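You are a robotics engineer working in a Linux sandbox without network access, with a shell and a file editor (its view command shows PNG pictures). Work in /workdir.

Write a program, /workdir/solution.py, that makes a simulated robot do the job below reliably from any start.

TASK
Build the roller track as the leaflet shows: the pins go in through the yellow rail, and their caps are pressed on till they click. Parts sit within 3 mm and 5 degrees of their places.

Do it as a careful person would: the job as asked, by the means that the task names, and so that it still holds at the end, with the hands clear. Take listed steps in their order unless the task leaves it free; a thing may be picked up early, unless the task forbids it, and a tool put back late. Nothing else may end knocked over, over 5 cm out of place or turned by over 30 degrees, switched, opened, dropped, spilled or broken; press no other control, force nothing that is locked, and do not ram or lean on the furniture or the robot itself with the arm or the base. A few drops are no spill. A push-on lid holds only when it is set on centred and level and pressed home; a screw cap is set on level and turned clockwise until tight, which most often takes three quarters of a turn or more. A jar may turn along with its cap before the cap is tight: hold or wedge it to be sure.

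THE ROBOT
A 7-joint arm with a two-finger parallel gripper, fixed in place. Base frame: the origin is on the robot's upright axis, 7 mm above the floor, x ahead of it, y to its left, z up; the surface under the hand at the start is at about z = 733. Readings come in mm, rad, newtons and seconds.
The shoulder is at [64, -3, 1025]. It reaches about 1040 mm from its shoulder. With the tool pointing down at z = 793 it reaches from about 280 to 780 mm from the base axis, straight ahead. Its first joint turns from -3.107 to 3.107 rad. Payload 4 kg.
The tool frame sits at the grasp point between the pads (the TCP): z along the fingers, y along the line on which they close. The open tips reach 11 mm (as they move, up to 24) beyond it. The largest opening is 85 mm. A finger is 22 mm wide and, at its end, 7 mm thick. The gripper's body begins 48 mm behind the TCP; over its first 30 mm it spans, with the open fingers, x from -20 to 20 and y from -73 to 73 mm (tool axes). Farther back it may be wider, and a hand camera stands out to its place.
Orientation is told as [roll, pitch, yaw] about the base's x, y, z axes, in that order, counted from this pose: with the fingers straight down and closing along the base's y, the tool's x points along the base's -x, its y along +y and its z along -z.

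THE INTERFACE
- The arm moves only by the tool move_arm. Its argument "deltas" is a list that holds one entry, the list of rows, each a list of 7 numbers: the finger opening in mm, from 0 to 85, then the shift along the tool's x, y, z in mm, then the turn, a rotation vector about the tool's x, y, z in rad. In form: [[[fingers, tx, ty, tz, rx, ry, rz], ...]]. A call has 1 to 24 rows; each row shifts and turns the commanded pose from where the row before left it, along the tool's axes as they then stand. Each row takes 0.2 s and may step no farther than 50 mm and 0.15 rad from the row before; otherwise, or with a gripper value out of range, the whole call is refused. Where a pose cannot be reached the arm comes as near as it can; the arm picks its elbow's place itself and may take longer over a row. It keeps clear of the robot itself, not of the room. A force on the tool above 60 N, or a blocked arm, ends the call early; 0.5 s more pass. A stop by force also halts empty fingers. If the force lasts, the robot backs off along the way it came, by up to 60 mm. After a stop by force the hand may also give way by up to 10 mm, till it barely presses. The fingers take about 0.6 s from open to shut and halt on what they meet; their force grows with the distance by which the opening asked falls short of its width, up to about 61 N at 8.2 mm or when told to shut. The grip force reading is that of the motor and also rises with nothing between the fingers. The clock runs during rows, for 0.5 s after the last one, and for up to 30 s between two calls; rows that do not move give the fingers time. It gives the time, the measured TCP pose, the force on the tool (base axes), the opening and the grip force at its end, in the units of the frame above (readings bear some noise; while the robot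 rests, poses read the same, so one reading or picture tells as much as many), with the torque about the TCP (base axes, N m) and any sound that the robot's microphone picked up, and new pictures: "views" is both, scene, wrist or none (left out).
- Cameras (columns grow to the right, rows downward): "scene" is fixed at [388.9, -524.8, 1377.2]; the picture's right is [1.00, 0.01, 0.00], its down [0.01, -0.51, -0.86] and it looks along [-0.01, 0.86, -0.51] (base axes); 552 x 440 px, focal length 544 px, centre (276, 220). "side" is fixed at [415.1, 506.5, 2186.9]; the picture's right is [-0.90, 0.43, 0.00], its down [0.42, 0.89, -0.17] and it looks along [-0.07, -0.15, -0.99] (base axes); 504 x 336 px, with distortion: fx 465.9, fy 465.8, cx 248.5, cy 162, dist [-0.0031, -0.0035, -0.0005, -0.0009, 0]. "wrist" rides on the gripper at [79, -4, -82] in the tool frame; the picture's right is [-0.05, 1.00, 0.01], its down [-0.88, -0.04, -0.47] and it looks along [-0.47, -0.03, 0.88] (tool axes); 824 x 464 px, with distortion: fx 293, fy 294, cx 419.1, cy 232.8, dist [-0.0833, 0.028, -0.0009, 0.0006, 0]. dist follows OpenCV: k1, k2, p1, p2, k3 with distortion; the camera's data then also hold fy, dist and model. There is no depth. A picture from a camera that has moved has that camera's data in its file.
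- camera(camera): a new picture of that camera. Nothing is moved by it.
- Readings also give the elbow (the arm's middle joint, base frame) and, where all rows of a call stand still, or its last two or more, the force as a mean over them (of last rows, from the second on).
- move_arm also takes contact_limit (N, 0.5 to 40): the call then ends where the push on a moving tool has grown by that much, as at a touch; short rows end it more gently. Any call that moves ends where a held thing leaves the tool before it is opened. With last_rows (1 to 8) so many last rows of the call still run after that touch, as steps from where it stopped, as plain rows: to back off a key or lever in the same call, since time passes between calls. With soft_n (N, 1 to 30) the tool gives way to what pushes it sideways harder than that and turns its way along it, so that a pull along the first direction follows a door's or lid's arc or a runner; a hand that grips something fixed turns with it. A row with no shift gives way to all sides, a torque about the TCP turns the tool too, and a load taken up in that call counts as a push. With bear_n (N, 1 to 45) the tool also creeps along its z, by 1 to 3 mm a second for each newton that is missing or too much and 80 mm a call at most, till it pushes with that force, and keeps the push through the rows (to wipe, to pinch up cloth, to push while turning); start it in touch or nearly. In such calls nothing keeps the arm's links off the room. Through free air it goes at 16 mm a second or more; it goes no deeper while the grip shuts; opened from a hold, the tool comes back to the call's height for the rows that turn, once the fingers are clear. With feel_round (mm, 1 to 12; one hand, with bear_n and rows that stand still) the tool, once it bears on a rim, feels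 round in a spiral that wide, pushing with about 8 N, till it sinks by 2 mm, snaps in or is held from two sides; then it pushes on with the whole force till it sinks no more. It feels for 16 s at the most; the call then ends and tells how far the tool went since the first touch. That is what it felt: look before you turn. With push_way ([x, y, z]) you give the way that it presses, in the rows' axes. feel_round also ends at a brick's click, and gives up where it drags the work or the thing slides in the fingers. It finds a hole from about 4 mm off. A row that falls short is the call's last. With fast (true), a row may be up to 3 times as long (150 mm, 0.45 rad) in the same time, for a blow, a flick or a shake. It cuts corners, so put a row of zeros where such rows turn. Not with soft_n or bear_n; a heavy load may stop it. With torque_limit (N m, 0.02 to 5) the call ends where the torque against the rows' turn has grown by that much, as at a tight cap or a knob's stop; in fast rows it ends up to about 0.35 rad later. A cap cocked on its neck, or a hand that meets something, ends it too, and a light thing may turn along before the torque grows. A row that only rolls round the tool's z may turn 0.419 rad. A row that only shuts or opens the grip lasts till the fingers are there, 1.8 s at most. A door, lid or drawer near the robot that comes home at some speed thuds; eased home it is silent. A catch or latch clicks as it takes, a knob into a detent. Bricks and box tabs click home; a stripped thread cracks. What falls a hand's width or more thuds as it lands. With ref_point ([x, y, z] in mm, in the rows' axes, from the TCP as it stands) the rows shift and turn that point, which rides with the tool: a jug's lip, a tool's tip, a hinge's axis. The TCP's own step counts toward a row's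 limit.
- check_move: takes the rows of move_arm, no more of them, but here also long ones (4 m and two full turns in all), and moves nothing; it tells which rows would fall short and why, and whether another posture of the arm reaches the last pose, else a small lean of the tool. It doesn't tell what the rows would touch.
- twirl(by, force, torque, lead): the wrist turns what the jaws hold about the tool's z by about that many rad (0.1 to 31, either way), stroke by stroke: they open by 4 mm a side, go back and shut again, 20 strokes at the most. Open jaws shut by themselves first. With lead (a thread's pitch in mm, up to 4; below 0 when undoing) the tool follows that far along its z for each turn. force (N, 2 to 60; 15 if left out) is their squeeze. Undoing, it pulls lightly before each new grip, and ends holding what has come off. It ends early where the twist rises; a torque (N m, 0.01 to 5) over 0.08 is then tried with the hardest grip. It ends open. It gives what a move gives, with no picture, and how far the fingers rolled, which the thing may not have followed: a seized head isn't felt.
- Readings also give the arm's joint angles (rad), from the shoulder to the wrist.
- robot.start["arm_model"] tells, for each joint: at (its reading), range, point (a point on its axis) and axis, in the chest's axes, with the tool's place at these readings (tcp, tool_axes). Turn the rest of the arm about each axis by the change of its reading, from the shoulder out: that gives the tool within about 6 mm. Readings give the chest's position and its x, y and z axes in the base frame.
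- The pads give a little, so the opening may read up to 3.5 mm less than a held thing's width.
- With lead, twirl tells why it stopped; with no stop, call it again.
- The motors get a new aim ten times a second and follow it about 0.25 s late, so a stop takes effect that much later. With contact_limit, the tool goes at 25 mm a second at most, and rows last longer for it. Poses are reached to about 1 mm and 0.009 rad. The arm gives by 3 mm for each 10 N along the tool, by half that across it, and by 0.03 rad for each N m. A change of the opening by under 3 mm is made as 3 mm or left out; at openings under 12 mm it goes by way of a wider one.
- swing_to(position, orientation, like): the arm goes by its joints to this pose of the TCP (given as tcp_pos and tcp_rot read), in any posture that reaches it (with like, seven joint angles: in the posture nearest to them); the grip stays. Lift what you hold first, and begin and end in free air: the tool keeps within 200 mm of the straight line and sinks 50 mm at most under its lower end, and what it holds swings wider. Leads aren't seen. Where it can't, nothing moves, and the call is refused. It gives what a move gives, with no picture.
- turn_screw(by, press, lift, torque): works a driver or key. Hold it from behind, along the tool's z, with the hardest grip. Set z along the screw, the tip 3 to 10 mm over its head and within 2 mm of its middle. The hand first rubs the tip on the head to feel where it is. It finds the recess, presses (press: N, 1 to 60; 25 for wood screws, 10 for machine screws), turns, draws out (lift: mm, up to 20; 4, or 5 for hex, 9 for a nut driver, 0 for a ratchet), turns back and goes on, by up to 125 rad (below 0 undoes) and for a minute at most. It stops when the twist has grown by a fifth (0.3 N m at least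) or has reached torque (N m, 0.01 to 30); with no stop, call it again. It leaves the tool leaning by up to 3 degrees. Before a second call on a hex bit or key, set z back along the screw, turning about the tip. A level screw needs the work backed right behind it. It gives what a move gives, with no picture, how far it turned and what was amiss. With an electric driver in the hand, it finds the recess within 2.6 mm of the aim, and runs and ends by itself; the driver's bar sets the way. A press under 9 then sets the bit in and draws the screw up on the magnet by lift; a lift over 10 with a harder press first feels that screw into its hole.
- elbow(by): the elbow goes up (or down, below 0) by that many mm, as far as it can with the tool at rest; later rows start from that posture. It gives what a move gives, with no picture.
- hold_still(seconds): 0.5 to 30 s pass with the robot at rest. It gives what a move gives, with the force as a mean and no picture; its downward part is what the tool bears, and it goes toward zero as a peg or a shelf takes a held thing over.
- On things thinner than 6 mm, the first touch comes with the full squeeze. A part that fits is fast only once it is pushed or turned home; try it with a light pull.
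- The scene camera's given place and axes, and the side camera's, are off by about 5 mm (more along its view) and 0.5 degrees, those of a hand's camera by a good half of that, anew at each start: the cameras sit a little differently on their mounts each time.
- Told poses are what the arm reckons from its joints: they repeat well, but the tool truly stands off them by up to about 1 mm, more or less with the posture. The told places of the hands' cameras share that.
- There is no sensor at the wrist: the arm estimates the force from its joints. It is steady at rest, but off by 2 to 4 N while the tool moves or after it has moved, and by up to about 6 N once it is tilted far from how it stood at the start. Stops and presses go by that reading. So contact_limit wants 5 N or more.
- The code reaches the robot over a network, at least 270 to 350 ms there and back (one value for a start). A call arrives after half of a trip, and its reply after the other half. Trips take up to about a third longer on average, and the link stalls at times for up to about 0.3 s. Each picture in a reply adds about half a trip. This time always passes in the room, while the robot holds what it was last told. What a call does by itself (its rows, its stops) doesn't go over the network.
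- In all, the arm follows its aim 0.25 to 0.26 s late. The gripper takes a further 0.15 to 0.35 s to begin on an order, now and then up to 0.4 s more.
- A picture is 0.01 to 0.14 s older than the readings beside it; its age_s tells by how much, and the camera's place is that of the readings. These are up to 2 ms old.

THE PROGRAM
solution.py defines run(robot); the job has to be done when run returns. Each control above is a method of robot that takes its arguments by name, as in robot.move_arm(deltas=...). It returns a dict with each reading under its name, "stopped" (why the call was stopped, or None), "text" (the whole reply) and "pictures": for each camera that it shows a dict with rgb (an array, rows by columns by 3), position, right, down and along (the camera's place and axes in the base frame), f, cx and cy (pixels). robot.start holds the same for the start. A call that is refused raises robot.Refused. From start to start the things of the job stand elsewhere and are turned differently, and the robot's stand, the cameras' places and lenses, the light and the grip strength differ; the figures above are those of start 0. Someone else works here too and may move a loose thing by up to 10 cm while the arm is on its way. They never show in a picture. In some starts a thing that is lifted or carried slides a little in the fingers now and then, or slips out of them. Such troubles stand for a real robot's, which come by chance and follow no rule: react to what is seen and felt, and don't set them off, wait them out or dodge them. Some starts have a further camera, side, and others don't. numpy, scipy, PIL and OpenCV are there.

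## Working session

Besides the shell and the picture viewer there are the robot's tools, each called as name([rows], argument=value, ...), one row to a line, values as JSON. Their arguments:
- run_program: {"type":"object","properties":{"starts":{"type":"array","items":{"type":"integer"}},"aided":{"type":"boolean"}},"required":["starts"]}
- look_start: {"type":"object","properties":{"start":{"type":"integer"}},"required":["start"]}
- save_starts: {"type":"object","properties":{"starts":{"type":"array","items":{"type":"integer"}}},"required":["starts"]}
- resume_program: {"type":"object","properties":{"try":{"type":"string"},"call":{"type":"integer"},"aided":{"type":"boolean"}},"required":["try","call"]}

Start 0 reads:
time: 0.0
tcp_pos: [287.3, 327.8, 1006.5]
tcp_rot: [0.0, 0.0, 0.0]
contact_force: [0.0, 0.0, 0.0]
torque: [0.0, 0.0, 0.0]
gripper_width: 85.2
gripper_force: 0.0
joint angles: [0.962, 0.257, 0.003, 1.693, -0.002, 1.194, 2.183]
elbow: [125.0, 84.2, 1432.0]
chest position: [-0.1, -0.1, 1024.9]
chest axes: [[1.0, 0.0004, 0.0], [-0.0004, 1.0, 0.0], [0.0, 0.0, 1.0]]
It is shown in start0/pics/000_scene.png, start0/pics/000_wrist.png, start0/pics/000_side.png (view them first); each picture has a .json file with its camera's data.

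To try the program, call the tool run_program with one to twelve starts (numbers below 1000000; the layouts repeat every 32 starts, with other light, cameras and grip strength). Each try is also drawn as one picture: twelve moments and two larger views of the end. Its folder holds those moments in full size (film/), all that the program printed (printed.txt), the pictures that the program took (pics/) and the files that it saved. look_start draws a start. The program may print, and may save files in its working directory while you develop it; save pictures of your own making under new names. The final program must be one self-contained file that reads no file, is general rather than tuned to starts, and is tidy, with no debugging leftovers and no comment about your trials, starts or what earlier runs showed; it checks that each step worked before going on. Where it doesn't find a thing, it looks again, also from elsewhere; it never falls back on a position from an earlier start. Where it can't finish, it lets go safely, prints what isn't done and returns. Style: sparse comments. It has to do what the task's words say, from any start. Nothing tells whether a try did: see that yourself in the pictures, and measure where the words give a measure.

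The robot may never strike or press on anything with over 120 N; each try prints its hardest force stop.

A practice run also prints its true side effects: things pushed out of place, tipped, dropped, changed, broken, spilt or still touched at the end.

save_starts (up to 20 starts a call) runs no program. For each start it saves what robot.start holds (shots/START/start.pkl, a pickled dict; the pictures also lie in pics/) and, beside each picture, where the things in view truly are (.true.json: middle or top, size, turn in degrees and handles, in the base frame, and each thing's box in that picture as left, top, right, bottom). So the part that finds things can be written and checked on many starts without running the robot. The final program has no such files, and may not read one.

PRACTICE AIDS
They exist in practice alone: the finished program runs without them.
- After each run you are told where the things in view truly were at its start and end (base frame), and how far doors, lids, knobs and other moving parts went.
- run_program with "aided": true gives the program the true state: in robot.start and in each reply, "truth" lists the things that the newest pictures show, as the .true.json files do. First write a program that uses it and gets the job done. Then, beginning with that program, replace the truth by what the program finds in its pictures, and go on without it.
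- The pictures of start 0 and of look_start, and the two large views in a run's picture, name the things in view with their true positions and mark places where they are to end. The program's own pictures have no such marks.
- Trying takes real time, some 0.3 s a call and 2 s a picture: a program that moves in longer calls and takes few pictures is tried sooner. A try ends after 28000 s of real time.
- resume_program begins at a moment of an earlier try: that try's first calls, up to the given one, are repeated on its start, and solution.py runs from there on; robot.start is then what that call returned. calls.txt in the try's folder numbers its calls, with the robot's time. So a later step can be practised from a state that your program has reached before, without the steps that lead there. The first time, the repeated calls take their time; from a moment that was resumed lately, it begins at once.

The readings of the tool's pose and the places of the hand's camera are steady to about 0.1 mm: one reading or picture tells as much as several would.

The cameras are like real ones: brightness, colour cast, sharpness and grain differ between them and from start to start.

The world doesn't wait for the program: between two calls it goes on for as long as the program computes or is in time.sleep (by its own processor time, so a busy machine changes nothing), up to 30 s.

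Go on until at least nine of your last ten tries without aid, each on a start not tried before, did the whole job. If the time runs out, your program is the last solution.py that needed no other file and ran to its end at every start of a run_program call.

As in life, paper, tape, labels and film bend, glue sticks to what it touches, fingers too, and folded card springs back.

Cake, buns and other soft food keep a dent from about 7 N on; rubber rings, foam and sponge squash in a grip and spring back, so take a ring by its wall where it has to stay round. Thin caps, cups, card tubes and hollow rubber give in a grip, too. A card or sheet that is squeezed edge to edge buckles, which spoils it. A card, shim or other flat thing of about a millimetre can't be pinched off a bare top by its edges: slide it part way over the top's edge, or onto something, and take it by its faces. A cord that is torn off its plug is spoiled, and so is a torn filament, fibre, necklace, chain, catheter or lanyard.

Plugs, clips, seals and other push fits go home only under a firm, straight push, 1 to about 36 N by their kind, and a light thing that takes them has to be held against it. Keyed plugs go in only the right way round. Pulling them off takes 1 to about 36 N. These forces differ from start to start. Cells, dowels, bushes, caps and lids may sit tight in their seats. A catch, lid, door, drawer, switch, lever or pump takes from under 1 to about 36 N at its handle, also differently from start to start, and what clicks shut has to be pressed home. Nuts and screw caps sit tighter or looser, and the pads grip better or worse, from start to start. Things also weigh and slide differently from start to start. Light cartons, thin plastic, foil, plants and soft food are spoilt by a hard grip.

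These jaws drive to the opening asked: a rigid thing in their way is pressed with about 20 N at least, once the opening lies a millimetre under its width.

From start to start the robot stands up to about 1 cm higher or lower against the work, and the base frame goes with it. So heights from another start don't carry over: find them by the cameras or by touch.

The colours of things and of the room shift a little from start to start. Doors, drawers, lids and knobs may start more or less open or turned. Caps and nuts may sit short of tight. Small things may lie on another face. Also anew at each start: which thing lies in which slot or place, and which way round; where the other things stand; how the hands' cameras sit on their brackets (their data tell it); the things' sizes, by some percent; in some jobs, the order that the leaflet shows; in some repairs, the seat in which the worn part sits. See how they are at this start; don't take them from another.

View /workdir/start0/pics/000_scene.png

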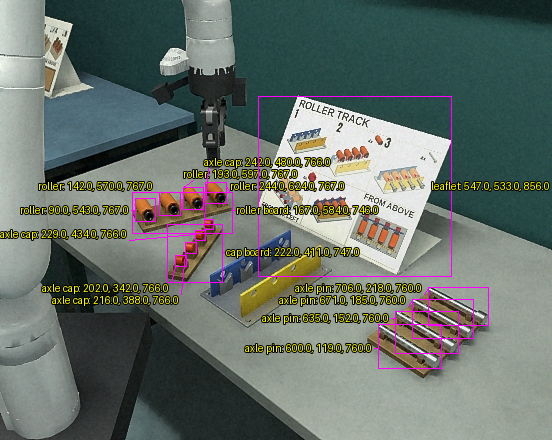

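View /workdir/start0/pics/000_wrist.png

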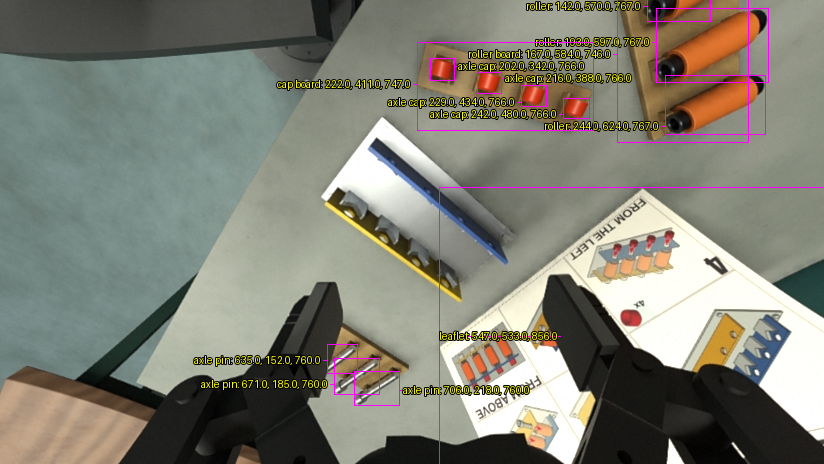

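View /workdir/start0/pics/000_side.png

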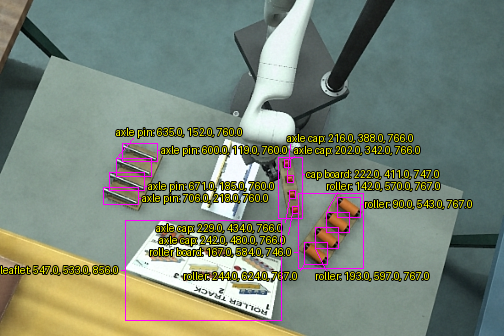

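```bash
cd /workdir; ls -laR . | head -50; for f in start0/pics/*.json; do echo $f; cat $f; echo; done; nproc; free -g; python3 -V; pip list 2>/dev/null
```

```text
.:
total 16
drwxr-xr-x  4 agent agent 4096 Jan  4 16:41 .
drwxr-xr-x 22 root  root  4096 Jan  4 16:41 ..
drwxr-xr-x  2 agent agent 4096 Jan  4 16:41 pics
drwxr-xr-x  3 agent agent 4096 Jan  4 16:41 start0

./pics:
total 8
drwxr-xr-x 2 agent agent 4096 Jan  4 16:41 .
drwxr-xr-x 4 agent agent 4096 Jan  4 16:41 ..

./start0:
total 12
drwxr-xr-x 3 agent agent 4096 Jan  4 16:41 .
drwxr-xr-x 4 agent agent 4096 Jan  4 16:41 ..
drwxr-xr-x 2 agent agent 4096 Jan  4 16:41 pics

./start0/pics:
total 1168
drwxr-xr-x 2 agent agent   4096 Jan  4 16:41 .
drwxr-xr-x 3 agent agent   4096 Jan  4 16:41 ..
-rw-r--r-- 1 agent agent    193 Jan  1  1970 000_scene.json
-rw-r--r-- 1 agent agent 411322 Jan  1  1970 000_scene.png
-rw-r--r-- 1 agent agent    276 Jan  1  1970 000_side.json
-rw-r--r-- 1 agent agent 261182 Jan  1  1970 000_side.png
-rw-r--r-- 1 agent agent    274 Jan  1  1970 000_wrist.json
-rw-r--r-- 1 agent agent 497777 Jan  1  1970 000_wrist.png
start0/pics/000_scene.json
{"position": [388.9, -524.8, 1377.2], "right": [1.0, 0.0099, 0.0], "down": [0.0051, -0.5148, -0.8573], "along": [-0.0085, 0.8573, -0.5148], "f": 543.7, "cx": 276.0, "cy": 220.0, "age_s": 0.102}
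start0/pics/000_side.json
{"position": [415.1, 506.5, 2186.9], "right": [-0.9023, 0.4312, 0.0], "down": [0.425, 0.8893, -0.1689], "along": [-0.0728, -0.1524, -0.9856], "f": 465.9, "cx": 248.5, "cy": 162.0, "fy": 465.8, "dist": [-0.0031, -0.0035, -0.0005, -0.0009, 0], "model": "radial", "age_s": 0.103}
start0/pics/000_wrist.json
{"position": [207.9, 323.2, 1088.7], "right": [0.0504, 0.9987, -0.0093], "down": [0.8794, -0.04, 0.4746], "along": [0.4736, -0.0322, -0.8801], "f": 293.0, "cx": 419.1, "cy": 232.8, "fy": 294.0, "dist": [-0.0833, 0.028, -0.0009, 0.0006, 0], "model": "radial", "age_s": 0.046}
2
               total        used        free      shared  buff/cache   available
Mem:               3           0           3           0           0           3
Swap:              0           0           0
Python 3.13.15
```

save_starts(starts=[0,1,2,3,4,5,6,7,8,9,10,11,12,13,14,15])

```text
shots/0: start.pkl, pics/000_scene.true.json, pics/000_wrist.true.json, pics/000_side.true.json
shots/1: start.pkl, pics/000_scene.true.json, pics/000_wrist.true.json, pics/000_side.true.json
shots/2: start.pkl, pics/000_scene.true.json, pics/000_wrist.true.json, pics/000_side.true.json
shots/3: start.pkl, pics/000_scene.true.json, pics/000_wrist.true.json, pics/000_side.true.json
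shots/4: start.pkl, pics/000_scene.true.json, pics/000_wrist.true.json, pics/000_side.true.json
shots/5: start.pkl, pics/000_scene.true.json, pics/000_wrist.true.json, pics/000_side.true.json
shots/6: start.pkl, pics/000_scene.true.json, pics/000_wrist.true.json, pics/000_side.true.json
shots/7: start.pkl, pics/000_scene.true.json, pics/000_wrist.true.json, pics/000_side.true.json
shots/8: start.pkl, pics/000_scene.true.json, pics/000_wrist.true.json, pics/000_side.true.json
shots/9: start.pkl, pics/000_scene.true.json, pics/000_wrist.true.json, pics/000_side.true.json
shots/10: start.pkl, pics/000_scene.true.json, pics/000_wrist.true.json, pics/000_side.true.json
shots/11: start.pkl, pics/000_scene.true.json, pics/000_wrist.true.json, pics/000_side.true.json
shots/12: start.pkl, pics/000_scene.true.json, pics/000_wrist.true.json, pics/000_side.true.json
shots/13: start.pkl, pics/000_scene.true.json, pics/000_wrist.true.json, pics/000_side.true.json
shots/14: start.pkl, pics/000_scene.true.json, pics/000_wrist.true.json, pics/000_side.true.json
shots/15: start.pkl, pics/000_scene.true.json, pics/000_wrist.true.json, pics/000_side.true.json
```

```bash
cd /workdir; ls -R shots | head -40; cat shots/0/pics/*true.json; python3 -c "
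import numpy, scipy, cv2, PIL; print(numpy.__version__, scipy.__version__, cv2.__version__, PIL.__version__)
import matplotlib"
```

```text
shots:
0
1
10
11
12
13
14
15
2
3
4
5
6
7
8
9

shots/0:
pics
start.pkl

shots/0/pics:
000_scene.json
000_scene.png
000_scene.true.json
000_side.json
000_side.png
000_side.true.json
000_wrist.json
000_wrist.png
000_wrist.true.json

shots/1:
pics
start.pkl

shots/1/pics:
000_scene.json
000_scene.png
{"time_s": 0.0, "things": [{"name": "roller", "centre": [90.0, 543.0, 767.0], "size": [32.0, 32.0, 75.0], "yaw": 27.0, "tilt": 90, "foot_top_z": [751.0, 782.0], "box": [135, 198, 155, 221]}, {"name": "axle pin", "centre": [600.0, 119.0, 760.0], "size": [21.0, 21.0, 112.0], "yaw": -74.0, "tilt": 90, "foot_top_z": [750.0, 770.0], "box": [378, 324, 441, 368]}, {"name": "roller", "centre": [142.0, 570.0, 767.0], "size": [32.0, 32.0, 75.0], "yaw": 29.0, "tilt": 90, "foot_top_z": [751.0, 782.0], "box": [159, 192, 180, 215]}, {"name": "axle pin", "centre": [635.0, 152.0, 760.0], "size": [21.0, 21.0, 112.0], "yaw": -80.0, "tilt": 90, "foot_top_z": [750.0, 770.0], "box": [395, 311, 458, 353]}, {"name": "roller", "centre": [193.0, 597.0, 767.0], "size": [32.0, 32.0, 75.0], "yaw": -152.0, "tilt": 90, "foot_top_z": [751.0, 782.0], "box": [183, 187, 203, 209]}, {"name": "axle pin", "centre": [671.0, 185.0, 760.0], "size": [21.0, 21.0, 112.0], "yaw": -58.0, "tilt": 90, "foot_top_z": [750.0, 770.0], "box": [412, 299, 473, 338]}, {"name": "roller", "centre": [244.0, 624.0, 767.0], "size": [32.0, 32.0, 75.0], "yaw": 27.0, "tilt": 90, "foot_top_z": [751.0, 782.0], "box": [205, 182, 226, 203]}, {"name": "axle pin", "centre": [706.0, 218.0, 760.0], "size": [21.0, 21.0, 112.0], "yaw": -67.0, "tilt": 90, "foot_top_z": [750.0, 770.0], "box": [428, 287, 488, 325]},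 {"name": "axle cap", "centre": [202.0, 342.0, 766.0], "size": [21.0, 21.0, 15.0], "yaw": -172.0, "tilt": 90, "foot_top_z": [755.0, 776.0], "box": [175, 255, 186, 266]}, {"name": "axle cap", "centre": [216.0, 388.0, 766.0], "size": [21.0, 21.0, 15.0], "yaw": -64.0, "tilt": 91, "foot_top_z": [755.0, 776.0], "box": [185, 242, 196, 253]}, {"name": "axle cap", "centre": [229.0, 434.0, 766.0], "size": [21.0, 21.0, 15.0], "yaw": -109.0, "tilt": 90, "foot_top_z": [755.0, 776.0], "box": [195, 230, 205, 240]}, {"name": "axle cap", "centre": [242.0, 480.0, 766.0], "size": [21.0, 21.0, 15.0], "yaw": -108.0, "tilt": 90, "foot_top_z": [755.0, 776.0], "box": [204, 219, 213, 229]}, {"name": "cap board", "centre": [222.0, 411.0, 747.0], "size": [44.0, 188.0, 27.0], "yaw": -16.0, "tilt": 0, "foot_top_z": [733.0, 760.0], "box": [167, 224, 222, 282]}, {"name": "leaflet", "centre": [547.0, 533.0, 856.0], "size": [388.0, 178.0, 245.0], "yaw": -44.0, "tilt": 0, "foot_top_z": [733.0, 979.0], "box": [258, 96, 451, 276]}, {"name": "roller board", "centre": [167.0, 584.0, 746.0], "size": [93.0, 214.0, 27.0], "yaw": -62.0, "tilt": 0, "foot_top_z": [733.0, 760.0], "box": [132, 192, 232, 233]}]}{"time_s": 0.0, "things": [{"name": "roller", "centre": [90.0, 543.0, 767.0], "size": [32.0, 32.0, 75.0], "yaw": 27.0, "tilt": 90, "foot_top_z": [751.0, 782.0], "box": [337, 197, 360, 217]}, {"name": "axle pin", "centre": [600.0, 119.0, 760.0], "size": [21.0, 21.0, 112.0], "yaw": -74.0, "tilt": 90, "foot_top_z": [750.0, 770.0], "box": [122, 143, 157, 161]}, {"name": "roller", "centre": [142.0, 570.0, 767.0], "size": [32.0, 32.0, 75.0], "yaw": 29.0, "tilt": 90, "foot_top_z": [751.0, 782.0], "box": [326, 212, 349, 232]}, {"name": "axle pin", "centre": [635.0, 152.0, 760.0], "size": [21.0, 21.0, 112.0], "yaw": -80.0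, "tilt": 90, "foot_top_z": [750.0, 770.0], "box": [116, 158, 151, 176]}, {"name": "roller", "centre": [193.0, 597.0, 767.0], "size": [32.0, 32.0, 75.0], "yaw": -152.0, "tilt": 90, "foot_top_z": [751.0, 782.0], "box": [315, 227, 338, 248]}, {"name": "axle pin", "centre": [671.0, 185.0, 760.0], "size": [21.0, 21.0, 112.0], "yaw": -58.0, "tilt": 90, "foot_top_z": [750.0, 770.0], "box": [109, 172, 144, 190]}, {"name": "roller", "centre": [244.0, 624.0, 767.0], "size": [32.0, 32.0, 75.0], "yaw": 27.0, "tilt": 90, "foot_top_z": [751.0, 782.0], "box": [304, 242, 327, 264]}, {"name": "axle pin", "centre": [706.0, 218.0, 760.0], "size": [21.0, 21.0, 112.0], "yaw": -67.0, "tilt": 90, "foot_top_z": [750.0, 770.0], "box": [103, 187, 138, 204]}, {"name": "axle cap", "centre": [202.0, 342.0, 766.0], "size": [21.0, 21.0, 15.0], "yaw": -172.0, "tilt": 90, "foot_top_z": [755.0, 776.0], "box": [284, 159, 290, 167]}, {"name": "axle cap", "centre": [216.0, 388.0, 766.0], "size": [21.0, 21.0, 15.0], "yaw": -64.0, "tilt": 91, "foot_top_z": [755.0, 776.0], "box": [287, 175, 293, 182]}, {"name": "axle cap", "centre": [229.0, 434.0, 766.0], "size": [21.0, 21.0, 15.0], "yaw": -109.0, "tilt": 90, "foot_top_z": [755.0, 776.0], "box": [289, 190, 295, 198]}, {"name": "axle cap", "centre": [242.0, 480.0, 766.0], "size": [21.0, 21.0, 15.0], "yaw": -108.0, "tilt": 90, "foot_top_z": [755.0, 776.0], "box": [292, 206, 298, 213]}, {"name": "cap board", "centre": [222.0, 411.0, 747.0], "size": [44.0, 188.0, 27.0], "yaw": -16.0, "tilt": 0, "foot_top_z": [733.0, 760.0], "box": [278, 157, 302, 218]}, {"name": "leaflet", "centre": [547.0, 533.0, 856.0], "size": [388.0, 178.0, 245.0], "yaw": -44.0, "tilt": 0, "foot_top_z": [733.0, 979.0], "box": [125, 220, 281, 320]}, {"name": "roller board", "centre": [167.0, 584.0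, 746.0], "size": [93.0, 214.0, 27.0], "yaw": -62.0, "tilt": 0, "foot_top_z": [733.0, 760.0], "box": [298, 193, 363, 268]}]}{"time_s": 0.0, "things": [{"name": "roller", "centre": [90.0, 543.0, 767.0], "size": [32.0, 32.0, 75.0], "yaw": 27.0, "tilt": 90, "foot_top_z": [751.0, 782.0]}, {"name": "axle pin", "centre": [600.0, 119.0, 760.0], "size": [21.0, 21.0, 112.0], "yaw": -74.0, "tilt": 90, "foot_top_z": [750.0, 770.0]}, {"name": "roller", "centre": [142.0, 570.0, 767.0], "size": [32.0, 32.0, 75.0], "yaw": 29.0, "tilt": 90, "foot_top_z": [751.0, 782.0], "box": [647, -4, 710, 21]}, {"name": "axle pin", "centre": [635.0, 152.0, 760.0], "size": [21.0, 21.0, 112.0], "yaw": -80.0, "tilt": 90, "foot_top_z": [750.0, 770.0], "box": [327, 344, 357, 373]}, {"name": "roller", "centre": [193.0, 597.0, 767.0], "size": [32.0, 32.0, 75.0], "yaw": -152.0, "tilt": 90, "foot_top_z": [751.0, 782.0], "box": [656, 8, 768, 82]}, {"name": "axle pin", "centre": [671.0, 185.0, 760.0], "size": [21.0, 21.0, 112.0], "yaw": -58.0, "tilt": 90, "foot_top_z": [750.0, 770.0], "box": [334, 358, 379, 394]}, {"name": "roller", "centre": [244.0, 624.0, 767.0], "size": [32.0, 32.0, 75.0], "yaw": 27.0, "tilt": 90, "foot_top_z": [751.0, 782.0], "box": [665, 75, 765, 134]}, {"name": "axle pin", "centre": [706.0, 218.0, 760.0], "size": [21.0, 21.0, 112.0], "yaw": -67.0, "tilt": 90, "foot_top_z": [750.0, 770.0], "box": [354, 371, 399, 405]}, {"name": "axle cap", "centre": [202.0, 342.0, 766.0], "size": [21.0, 21.0, 15.0], "yaw": -172.0, "tilt": 90, "foot_top_z": [755.0, 776.0], "box": [430, 58, 454, 80]}, {"name": "axle cap", "centre": [216.0, 388.0, 766.0], "size": [21.0, 21.0, 15.0], "yaw": -64.0, "tilt": 91, "foot_top_z": [755.0, 776.0], "box": [477, 72, 501, 93]}, {"name": "axle cap", "centre": [229.0, 434.0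, 766.0], "size": [21.0, 21.0, 15.0], "yaw": -109.0, "tilt": 90, "foot_top_z": [755.0, 776.0], "box": [521, 85, 546, 106]}, {"name": "axle cap", "centre": [242.0, 480.0, 766.0], "size": [21.0, 21.0, 15.0], "yaw": -108.0, "tilt": 90, "foot_top_z": [755.0, 776.0], "box": [563, 98, 589, 118]}, {"name": "cap board", "centre": [222.0, 411.0, 747.0], "size": [44.0, 188.0, 27.0], "yaw": -16.0, "tilt": 0, "foot_top_z": [733.0, 760.0], "box": [417, 42, 593, 130]}, {"name": "leaflet", "centre": [547.0, 533.0, 856.0], "size": [388.0, 178.0, 245.0], "yaw": -44.0, "tilt": 0, "foot_top_z": [733.0, 979.0], "box": [439, 187, 869, 484]}, {"name": "roller board", "centre": [167.0, 584.0, 746.0], "size": [93.0, 214.0, 27.0], "yaw": -62.0, "tilt": 0, "foot_top_z": [733.0, 760.0], "box": [617, -6, 748, 142]}]}2.3.5 1.16.1 4.12.0 12.3.0Traceback (most recent call last):
  File "<string>", line 3, in <module>
    import matplotlib
ModuleNotFoundError: No module named 'matplotlib'
```

save_starts(starts=[16,17,18,19,20,21,22,23,24,25,26,27,28,29,30,31])

```text
shots/16: start.pkl, pics/000_scene.true.json, pics/000_wrist.true.json, pics/000_side.true.json
shots/17: start.pkl, pics/000_scene.true.json, pics/000_wrist.true.json, pics/000_side.true.json
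shots/18: start.pkl, pics/000_scene.true.json, pics/000_wrist.true.json, pics/000_side.true.json
shots/19: start.pkl, pics/000_scene.true.json, pics/000_wrist.true.json, pics/000_side.true.json
shots/20: start.pkl, pics/000_scene.true.json, pics/000_wrist.true.json, pics/000_side.true.json
shots/21: start.pkl, pics/000_scene.true.json, pics/000_wrist.true.json, pics/000_side.true.json
shots/22: start.pkl, pics/000_scene.true.json, pics/000_wrist.true.json, pics/000_side.true.json
shots/23: start.pkl, pics/000_scene.true.json, pics/000_wrist.true.json, pics/000_side.true.json
shots/24: start.pkl, pics/000_scene.true.json, pics/000_wrist.true.json, pics/000_side.true.json
shots/25: start.pkl, pics/000_scene.true.json, pics/000_wrist.true.json, pics/000_side.true.json
shots/26: start.pkl, pics/000_scene.true.json, pics/000_wrist.true.json, pics/000_side.true.json
shots/27: start.pkl, pics/000_scene.true.json, pics/000_wrist.true.json, pics/000_side.true.json
shots/28: start.pkl, pics/000_scene.true.json, pics/000_wrist.true.json, pics/000_side.true.json
shots/29: start.pkl, pics/000_scene.true.json, pics/000_wrist.true.json, pics/000_side.true.json
shots/30: start.pkl, pics/000_scene.true.json, pics/000_wrist.true.json, pics/000_side.true.json
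shots/31: start.pkl, pics/000_scene.true.json, pics/000_wrist.true.json, pics/000_side.true.json
```

```bash
cd /workdir; mkdir -p v; cat > mont.py <<'E'
import cv2, numpy as np, sys
def mont(fs, cols, out, scale=1):
    ims=[cv2.imread(f) if isinstance(f,str) else f for f in fs]
    h=max(i.shape[0] for i in ims); w=max(i.shape[1] for i in ims)
    rows=(len(ims)+cols-1)//cols
    M=np.zeros((rows*h,cols*w,3),np.uint8)
    for k,i in enumerate(ims):
        M[k//cols*h:k//cols*h+i.shape[0],k%cols*w:k%cols*w+i.shape[1]]=i
    if scale!=1: M=cv2.resize(M,None,fx=scale,fy=scale,interpolation=cv2.INTER_AREA if scale<1 else cv2.INTER_CUBIC)
    cv2.imwrite(out,M)
if __name__=='__main__':
    mont(sys.argv[4:],int(sys.argv[2]),sys.argv[1],float(sys.argv[3]))
E
python3 mont.py v/a.png 3 1 shots/{0..8}/pics/000_scene.png
python3 mont.py v/b.png 3 1 shots/{9..17}/pics/000_scene.png
python3 mont.py v/c.png 1 3 shots/0/pics/000_scene.png
python3 -c "
import pickle
s=pickle.load(open('shots/0/start.pkl','rb'))
for k,v in s.items():
    if k=='pictures':
        for c,p in v.items(): print(c,{a:(b if a!='rgb' else b.shape) for a,b in p.items()})
    else: print(k,v)
"
```

```text
stopped None
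text time: 0.0
tcp_pos: [287.3, 327.8, 1006.5]
tcp_rot: [0.0, 0.0, 0.0]
contact_force: [0.0, 0.0, 0.0]
torque: [0.0, 0.0, 0.0]
gripper_width: 85.2
gripper_force: 0.0
joint angles: [0.962, 0.257, 0.003, 1.693, -0.002, 1.194, 2.183]
elbow: [125.0, 84.2, 1432.0]
chest position: [-0.1, -0.1, 1024.9]
chest axes: [[1.0, 0.0004, 0.0], [-0.0004, 1.0, 0.0], [0.0, 0.0, 1.0]]
time 0.0
tcp_pos [287.3, 327.8, 1006.5]
tcp_rot [0.0, 0.0, 0.0]
contact_force [0.0, 0.0, 0.0]
torque [0.0, 0.0, 0.0]
gripper_width 85.2
gripper_force 0.0
joint angles [0.962, 0.257, 0.003, 1.693, -0.002, 1.194, 2.183]
elbow [125.0, 84.2, 1432.0]
chest position [-0.1, -0.1, 1024.9]
chest axes [[1.0, 0.0004, 0.0], [-0.0004, 1.0, 0.0], [0.0, 0.0, 1.0]]
scene {'position': array([ 388.9, -524.8, 1377.2]), 'right': array([1.    , 0.0099, 0.    ]), 'down': array([ 0.0051, -0.5148, -0.8573]), 'along': array([-0.0085,  0.8573, -0.5148]), 'f': 543.7, 'cx': 276.0, 'cy': 220.0, 'age_s': 0.102, 'rgb': (440, 552, 3)}
wrist {'position': array([ 207.9,  323.2, 1088.7]), 'right': array([ 0.0504,  0.9987, -0.0093]), 'down': array([ 0.8794, -0.04  ,  0.4746]), 'along': array([ 0.4736, -0.0322, -0.8801]), 'f': 293.0, 'cx': 419.1, 'cy': 232.8, 'fy': 294.0, 'dist': array([-0.0833,  0.028 , -0.0009,  0.0006,  0.    ]), 'model': 'radial', 'age_s': 0.046, 'rgb': (464, 824, 3)}
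side {'position': array([ 415.1,  506.5, 2186.9]), 'right': array([-0.9023,  0.4312,  0.    ]), 'down': array([ 0.425 ,  0.8893, -0.1689]), 'along': array([-0.0728, -0.1524, -0.9856]), 'f': 465.9, 'cx': 248.5, 'cy': 162.0, 'fy': 465.8, 'dist': array([-0.0031, -0.0035, -0.0005, -0.0009,  0.    ]), 'model': 'radial', 'age_s': 0.103, 'rgb': (336, 504, 3)}
arm_model {'at': [0.96255, 0.25621, 0.00401, 1.6921, -0.00192, 1.19293, 2.18376], 'range': [[-3.05433, 3.05433], [-2.19911, 2.19911], [-3.05433, 3.05433], [0.03491, 2.53073], [-3.05433, 3.05433], [-2.04204, 2.04204], [-3.05433, 3.05433]], 'point': [[60.0, 0.0, -128.4], [64.4, -3.1, 0.0], [100.1, 37.0, 203.5], [125.3, 84.4, 407.0], [231.5, 246.6, 330.2], [288.0, 327.3, 291.1], [287.8, 327.5, 123.7]], 'axis': [[0.0, 0.0, 1.0], [-0.8206, 0.5714, 0.0], [-0.1448, -0.2079, -0.9674], [-0.8184, 0.5747, -0.001], [-0.5345, -0.7605, 0.3686], [-0.818, 0.5752, 0.0007], [0.0004, -0.0006, 1.0]], 'slides': [False, False, False, False, False, False, False], 'tcp': [287.7, 327.6, -18.4], 'tool_axes': [[-1.0, -0.0001, 0.0004], [-0.0001, 1.0, 0.0006], [-0.0004, 0.0006, -1.0]]}
```

View /workdir/v/a.png

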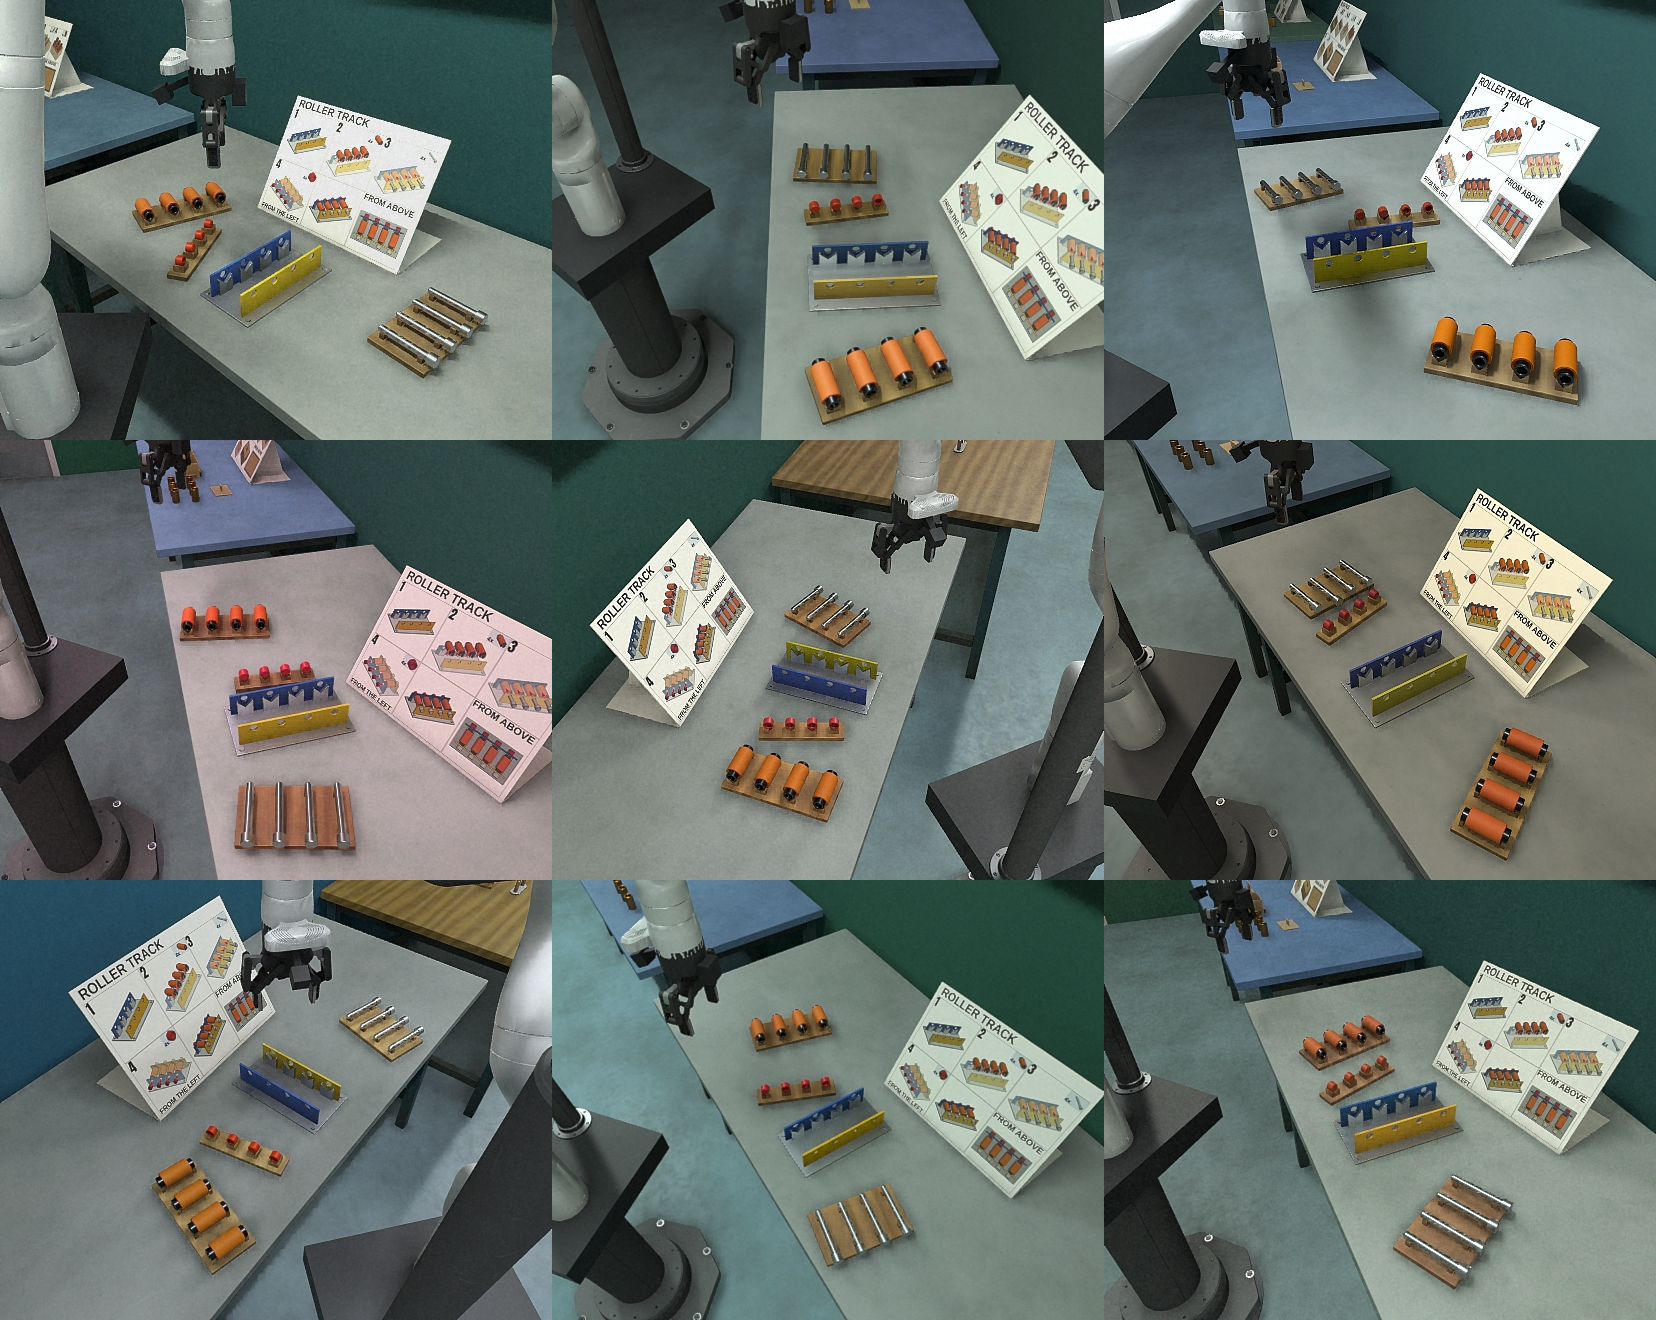

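View /workdir/v/c.png

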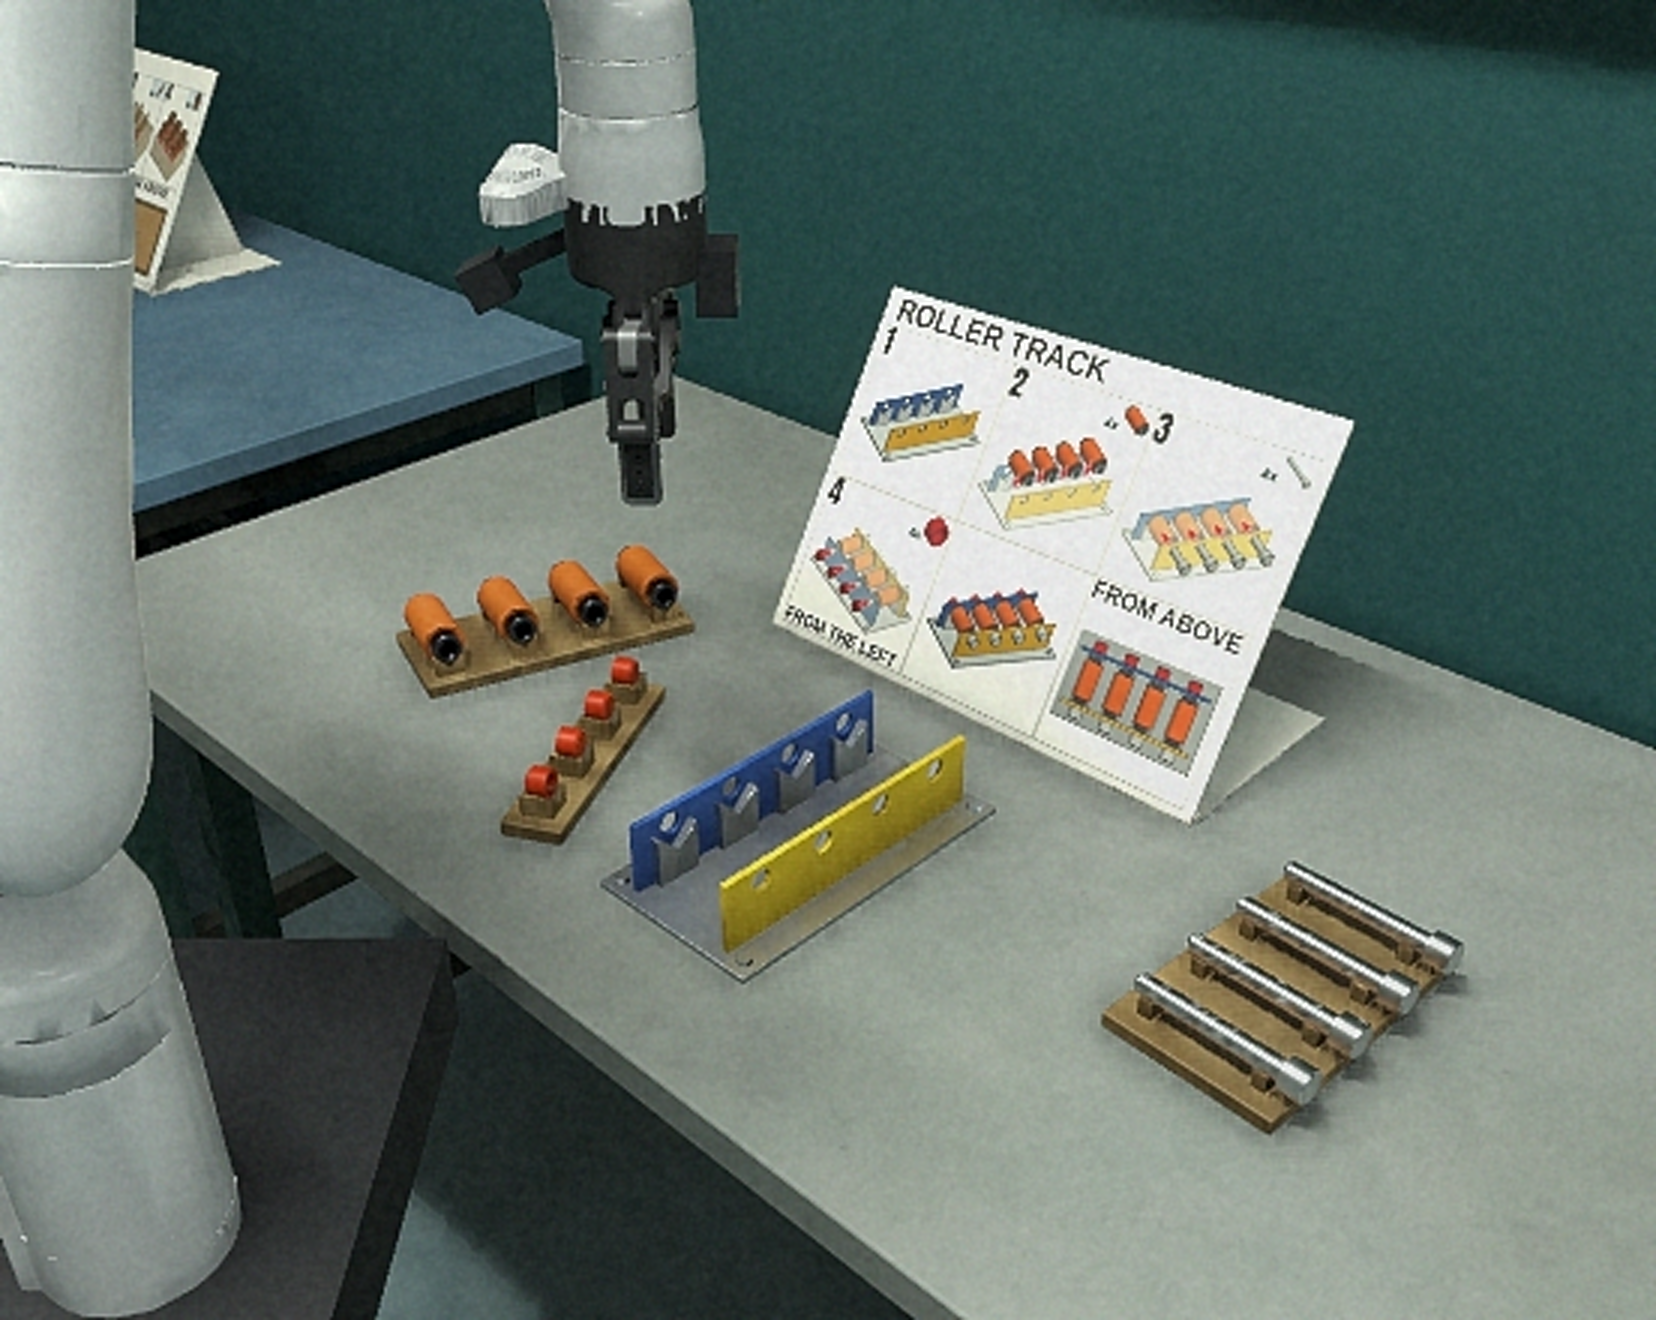

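```bash
cd /workdir; python3 mont.py v/b.png 4 0.85 shots/{9..20}/pics/000_scene.png;  python3 mont.py v/c.png 4 0.85 shots/{21..31}/pics/000_scene.png
cat > summ.py <<'E'
import pickle, json, numpy as np
for s in range(32):
    st=pickle.load(open(f'shots/{s}/start.pkl','rb'))
    T={}
    for c in st['pictures']:
        for t in json.load(open(f'shots/{s}/pics/000_{c}.true.json'))['things']:
            T[(t['name'],tuple(t['centre']))]=t
    print(s,list(st['pictures']),[p['rgb'].shape[:2] for p in st['pictures'].values()],st['tcp_pos'],st['tcp_rot'], st['pictures']['wrist']['f'])
    names=sorted(set(k[0] for k in T))
    for n in names:
        L=[t for k,t in T.items() if k[0]==n]
        c=np.mean([t['centre'] for t in L],0)
        print('    ',n,len(L),c.round(),'r=%d'%np.hypot(*c[:2]),L[0]['size'],L[0]['foot_top_z'],[t['yaw'] for t in L] if len(L)==1 else '')
E
python3 summ.py | head -90
```

```text
0 ['scene', 'wrist', 'side'] [(440, 552), (464, 824), (336, 504)] [287.3, 327.8, 1006.5] [0.0, 0.0, 0.0] 293.0
     axle cap 4 [222. 411. 766.] r=467 [21.0, 21.0, 15.0] [755.0, 776.0] 
     axle pin 4 [653. 168. 760.] r=674 [21.0, 21.0, 112.0] [750.0, 770.0] 
     cap board 1 [222. 411. 747.] r=467 [44.0, 188.0, 27.0] [733.0, 760.0] [-16.0]
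     leaflet 1 [547. 533. 856.] r=763 [388.0, 178.0, 245.0] [733.0, 979.0] [-44.0]
     roller 4 [167. 584. 767.] r=606 [32.0, 32.0, 75.0] [751.0, 782.0] 
     roller board 1 [167. 584. 746.] r=607 [93.0, 214.0, 27.0] [733.0, 760.0] [-62.0]
1 ['scene', 'wrist', 'side'] [(440, 552), (464, 824), (336, 504)] [411.5, 205.3, 1099.4] [0.0, 0.0, 0.0] 261.4
     axle cap 4 [464. 334. 781.] r=571 [21.0, 21.0, 15.0] [770.0, 792.0] 
     axle pin 4 [352. 442. 775.] r=565 [21.0, 21.0, 116.0] [765.0, 786.0] 
     cap board 1 [464. 334. 761.] r=571 [42.0, 179.0, 28.0] [747.0, 775.0] [-42.0]
     pin board 1 [347. 449. 759.] r=567 [116.0, 193.0, 24.0] [747.0, 771.0] [-55.0]
     roller 4 [733.  61. 782.] r=735 [33.0, 33.0, 77.0] [766.0, 799.0] 
2 ['scene', 'wrist', 'side'] [(440, 552), (464, 824), (336, 504)] [554.6, 4.1, 1009.6] [0.002, -0.002, 0.002] 305.9
     axle cap 4 [ 734. -194.  780.] r=759 [21.0, 21.0, 15.0] [769.0, 790.0] 
     axle pin 4 [754.  78. 772.] r=758 [21.0, 21.0, 113.0] [762.0, 783.0] 
     cap board 1 [ 734. -194.  760.] r=759 [46.0, 197.0, 30.0] [745.0, 775.0] [-138.0]
     pin board 1 [758.  84. 757.] r=762 [113.0, 189.0, 23.0] [745.0, 768.0] [-121.0]
     roller 4 [ 430. -540.  779.] r=690 [32.0, 32.0, 76.0] [763.0, 795.0] 
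3 ['scene', 'wrist', 'side'] [(440, 552), (464, 824), (336, 504)] [237.0, 388.0, 1095.8] [0.0, 0.0, 0.0] 315.2
     axle cap 4 [526. 286. 773.] r=598 [21.0, 21.0, 16.0] [762.0, 783.0] 
     axle pin 4 [701. -25. 767.] r=701 [21.0, 21.0, 116.0] [756.0, 778.0] 
     roller 4 [325. 423. 774.] r=533 [33.0, 33.0, 78.0] [757.0, 790.0] 
     roller board 1 [325. 423. 753.] r=533 [97.0, 224.0, 28.0] [739.0, 767.0] [-63.0]
4 ['scene', 'wrist', 'side'] [(440, 552), (464, 824), (336, 504)] [436.2, 146.0, 1075.5] [0.0, 0.0, 0.0] 252.6
     axle cap 4 [378. 398. 781.] r=549 [21.0, 21.0, 15.0] [770.0, 792.0] 
     axle pin 4 [693. 196. 774.] r=720 [21.0, 21.0, 114.0] [764.0, 785.0] 
     cap board 1 [378. 398. 761.] r=548 [42.0, 178.0, 28.0] [747.0, 775.0] [-24.0]
     pin board 1 [690. 202. 759.] r=718 [114.0, 191.0, 23.0] [747.0, 770.0] [-62.0]
     roller 4 [271. 481. 781.] r=552 [32.0, 32.0, 76.0] [765.0, 797.0] 
5 ['scene', 'wrist', 'side'] [(440, 552), (464, 824), (336, 504)] [277.5, 366.5, 1037.0] [0.0, 0.0, 0.0] 267.5
     axle cap 4 [381. 398. 768.] r=550 [22.0, 22.0, 16.0] [757.0, 779.0] 
     axle pin 4 [305. 488. 761.] r=575 [22.0, 22.0, 118.0] [750.0, 772.0] 
     cap board 1 [381. 398. 747.] r=550 [46.0, 196.0, 30.0] [732.0, 762.0] [-31.0]
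     pin board 1 [296. 495. 744.] r=576 [119.0, 198.0, 24.0] [732.0, 757.0] [-38.0]
     roller 4 [746.  10. 768.] r=746 [34.0, 34.0, 79.0] [751.0, 785.0] 
6 ['scene', 'wrist', 'side'] [(440, 552), (464, 824), (336, 504)] [464.4, 183.0, 1059.4] [0.002, 0.0, 0.002] 320.5
     axle cap 4 [391. 286. 767.] r=484 [21.0, 21.0, 15.0] [757.0, 778.0] 
     axle pin 4 [ 683. -131.  763.] r=695 [21.0, 21.0, 115.0] [753.0, 774.0] 
     cap board 1 [391. 286. 749.] r=484 [45.0, 192.0, 26.0] [735.0, 762.0] [-38.0]
     leaflet 1 [736. 358. 877.] r=818 [448.0, 206.0, 283.0] [735.0, 1019.0] [-47.0]
     roller 4 [269. 389. 770.] r=472 [33.0, 33.0, 77.0] [754.0, 786.0] 
     roller board 1 [269. 389. 749.] r=472 [96.0, 221.0, 27.0] [735.0, 763.0] [-65.0]
7 ['scene', 'wrist', 'side'] [(440, 552), (464, 824), (336, 504)] [313.1, 294.1, 1092.7] [-0.002, 0.0, -0.001] 345.1
     axle cap 4 [421. 428. 779.] r=600 [21.0, 21.0, 15.0] [769.0, 790.0] 
     axle pin 4 [675. 147. 772.] r=690 [21.0, 21.0, 113.0] [761.0, 782.0] 
     cap board 1 [421. 428. 759.] r=600 [46.0, 195.0, 29.0] [745.0, 774.0] [-61.0]
     roller 4 [324. 629. 779.] r=707 [32.0, 32.0, 75.0] [763.0, 795.0] 
8 ['scene', 'wrist', 'side'] [(440, 552), (464, 824), (336, 504)] [101.1, 450.8, 1014.2] [0.0, 0.0, 0.0] 315.4
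     axle cap 4 [435. 405. 764.] r=594 [22.0, 22.0, 16.0] [753.0, 775.0] 
     axle pin 4 [780. 102. 760.] r=786 [22.0, 22.0, 120.0] [749.0, 771.0] 
     cap board 1 [435. 405. 745.] r=594 [47.0, 202.0, 27.0] [732.0, 758.0] [-23.0]
     roller 4 [332. 533. 767.] r=628 [34.0, 34.0, 80.0] [750.0, 784.0] 
     roller board 1 [332. 533. 746.] r=627 [100.0, 230.0, 29.0] [731.0, 760.0] [-28.0]
9 ['scene', 'wrist', 'side'] [(440, 552), (464, 824), (336, 504)] [281.1, 363.5, 1035.2] [0.002, 0.0, 0.003] 282.3
     axle cap 4 [549. 370. 772.] r=661 [21.0, 21.0, 15.0] [762.0, 783.0] 
     axle pin 4 [453. 491. 768.] r=668 [21.0, 21.0, 115.0] [757.0, 778.0] 
     cap board 1 [549. 370. 753.] r=662 [47.0, 203.0, 27.0] [740.0, 767.0] [-51.0]
     pin board 1 [449. 498. 752.] r=670 [115.0, 192.0, 24.0] [740.0, 764.0] [-59.0]
     roller 4 [803. 113. 775.] r=810 [33.0, 33.0, 77.0] [758.0, 791.0] 
10 ['scene', 'wrist', 'side'] [(440, 552), (464, 824), (336, 504)] [482.3, 250.7, 1051.3] [0.0, 0.0, 0.0] 275.8
     axle cap 4 [335. 446. 777.] r=558 [20.0, 20.0, 15.0] [767.0, 787.0] 
     axle pin 4 [169. 472. 773.] r=501 [20.0, 20.0, 111.0] [762.0, 783.0] 
     cap board 1 [335. 447. 759.] r=558 [43.0, 182.0, 26.0] [746.0, 772.0] [-32.0]
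     leaflet 1 [785. 368. 881.] r=866 [427.0, 196.0, 270.0] [746.0, 1016.0] [-46.0]
     roller 4 [619.   9. 779.] r=619 [32.0, 32.0, 74.0] [763.0, 795.0] 
     roller board 1 [619.   9. 759.] r=619 [93.0, 214.0, 27.0] [746.0, 772.0] [124.0]
11 ['scene', 'wrist', 'side'] [(440, 552), (464, 824), (336, 504)] [363.5, 282.4, 1048.4] [0.002, 0.0, 0.002] 282.7
     axle cap 4 [416. 492. 767.] r=644 [20.0, 20.0, 15.0] [757.0, 777.0] 
     axle pin 4 [618. 172. 761.] r=641 [20.0, 20.0, 111.0] [751.0, 771.0] 
     cap board 1 [415. 492. 748.] r=643 [46.0, 194.0, 28.0] [734.0, 762.0] [-5.0]
     pin board 1 [612. 176. 745.] r=636 [111.0, 185.0, 23.0] [734.0, 757.0] [-30.0]
     roller 4 [244. 584. 767.] r=633 [31.0, 31.0, 74.0] [752.0, 783.0] 
     roller board 1 [244. 584. 747.] r=632 [92.0, 213.0, 26.0] [734.0, 761.0] [-27.0]
12 ['scene', 'wrist', 'side'] [(440, 552), (464, 824), (336, 504)] [447.5, 109.2, 1104.4] [0.001, -0.002, 0.0] 275.3
     axle cap 4 [338. 354. 770.] r=489 [21.0, 21.0, 15.0] [759.0, 780.0] 
     axle pin 4 [224. 529. 764.] r=574 [21.0, 21.0, 115.0] [753.0, 774.0] 
     cap board 1 [337. 354. 750.] r=488 [42.0, 179.0, 28.0] [736.0, 763.0] [-33.0]
     roller 4 [606. 170. 770.] r=629 [33.0, 33.0, 77.0] [754.0, 787.0] 
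     roller board 1 [606. 170. 750.] r=629 [96.0, 221.0, 28.0] [736.0, 763.0] [-47.0]
13 ['scene', 'wrist', 'side'] [(440, 552), (464, 824), (336, 504)] [191.5, 412.9, 1087.3] [-0.002, 0.0, -0.001] 296.4
     axle cap 4 [399. 490. 770.] r=631 [22.0, 22.0, 16.0] [759.0, 781.0] 
     axle pin 4 [760. 196. 763.] r=784 [22.0, 22.0, 119.0] [753.0, 774.0] 
     cap board 1 [398. 490. 749.] r=631 [44.0, 189.0, 29.0] [735.0, 764.0] [-16.0]
     roller 4 [284. 584. 771.] r=650 [34.0, 34.0, 79.0] [754.0, 787.0] 
     roller board 1 [284. 584. 749.] r=649 [99.0, 228.0, 28.0] [735.0, 763.0] [-48.0]
14 ['scene', 'wrist', 'side'] [(440, 552), (464, 824), (336, 504)] [459.8, 9.7, 1057.9] [0.0, 0.0, 0.0] 269.8
     axle cap 4 [462. 484. 767.] r=668 [21.0, 21.0, 15.0] [756.0, 777.0] 
     axle pin 4 [328. 536. 761.] r=628 [21.0, 21.0, 114.0] [750.0, 771.0] 
     roller 4 [716. 237. 768.] r=754 [32.0, 32.0, 76.0] [751.0, 784.0] 
```

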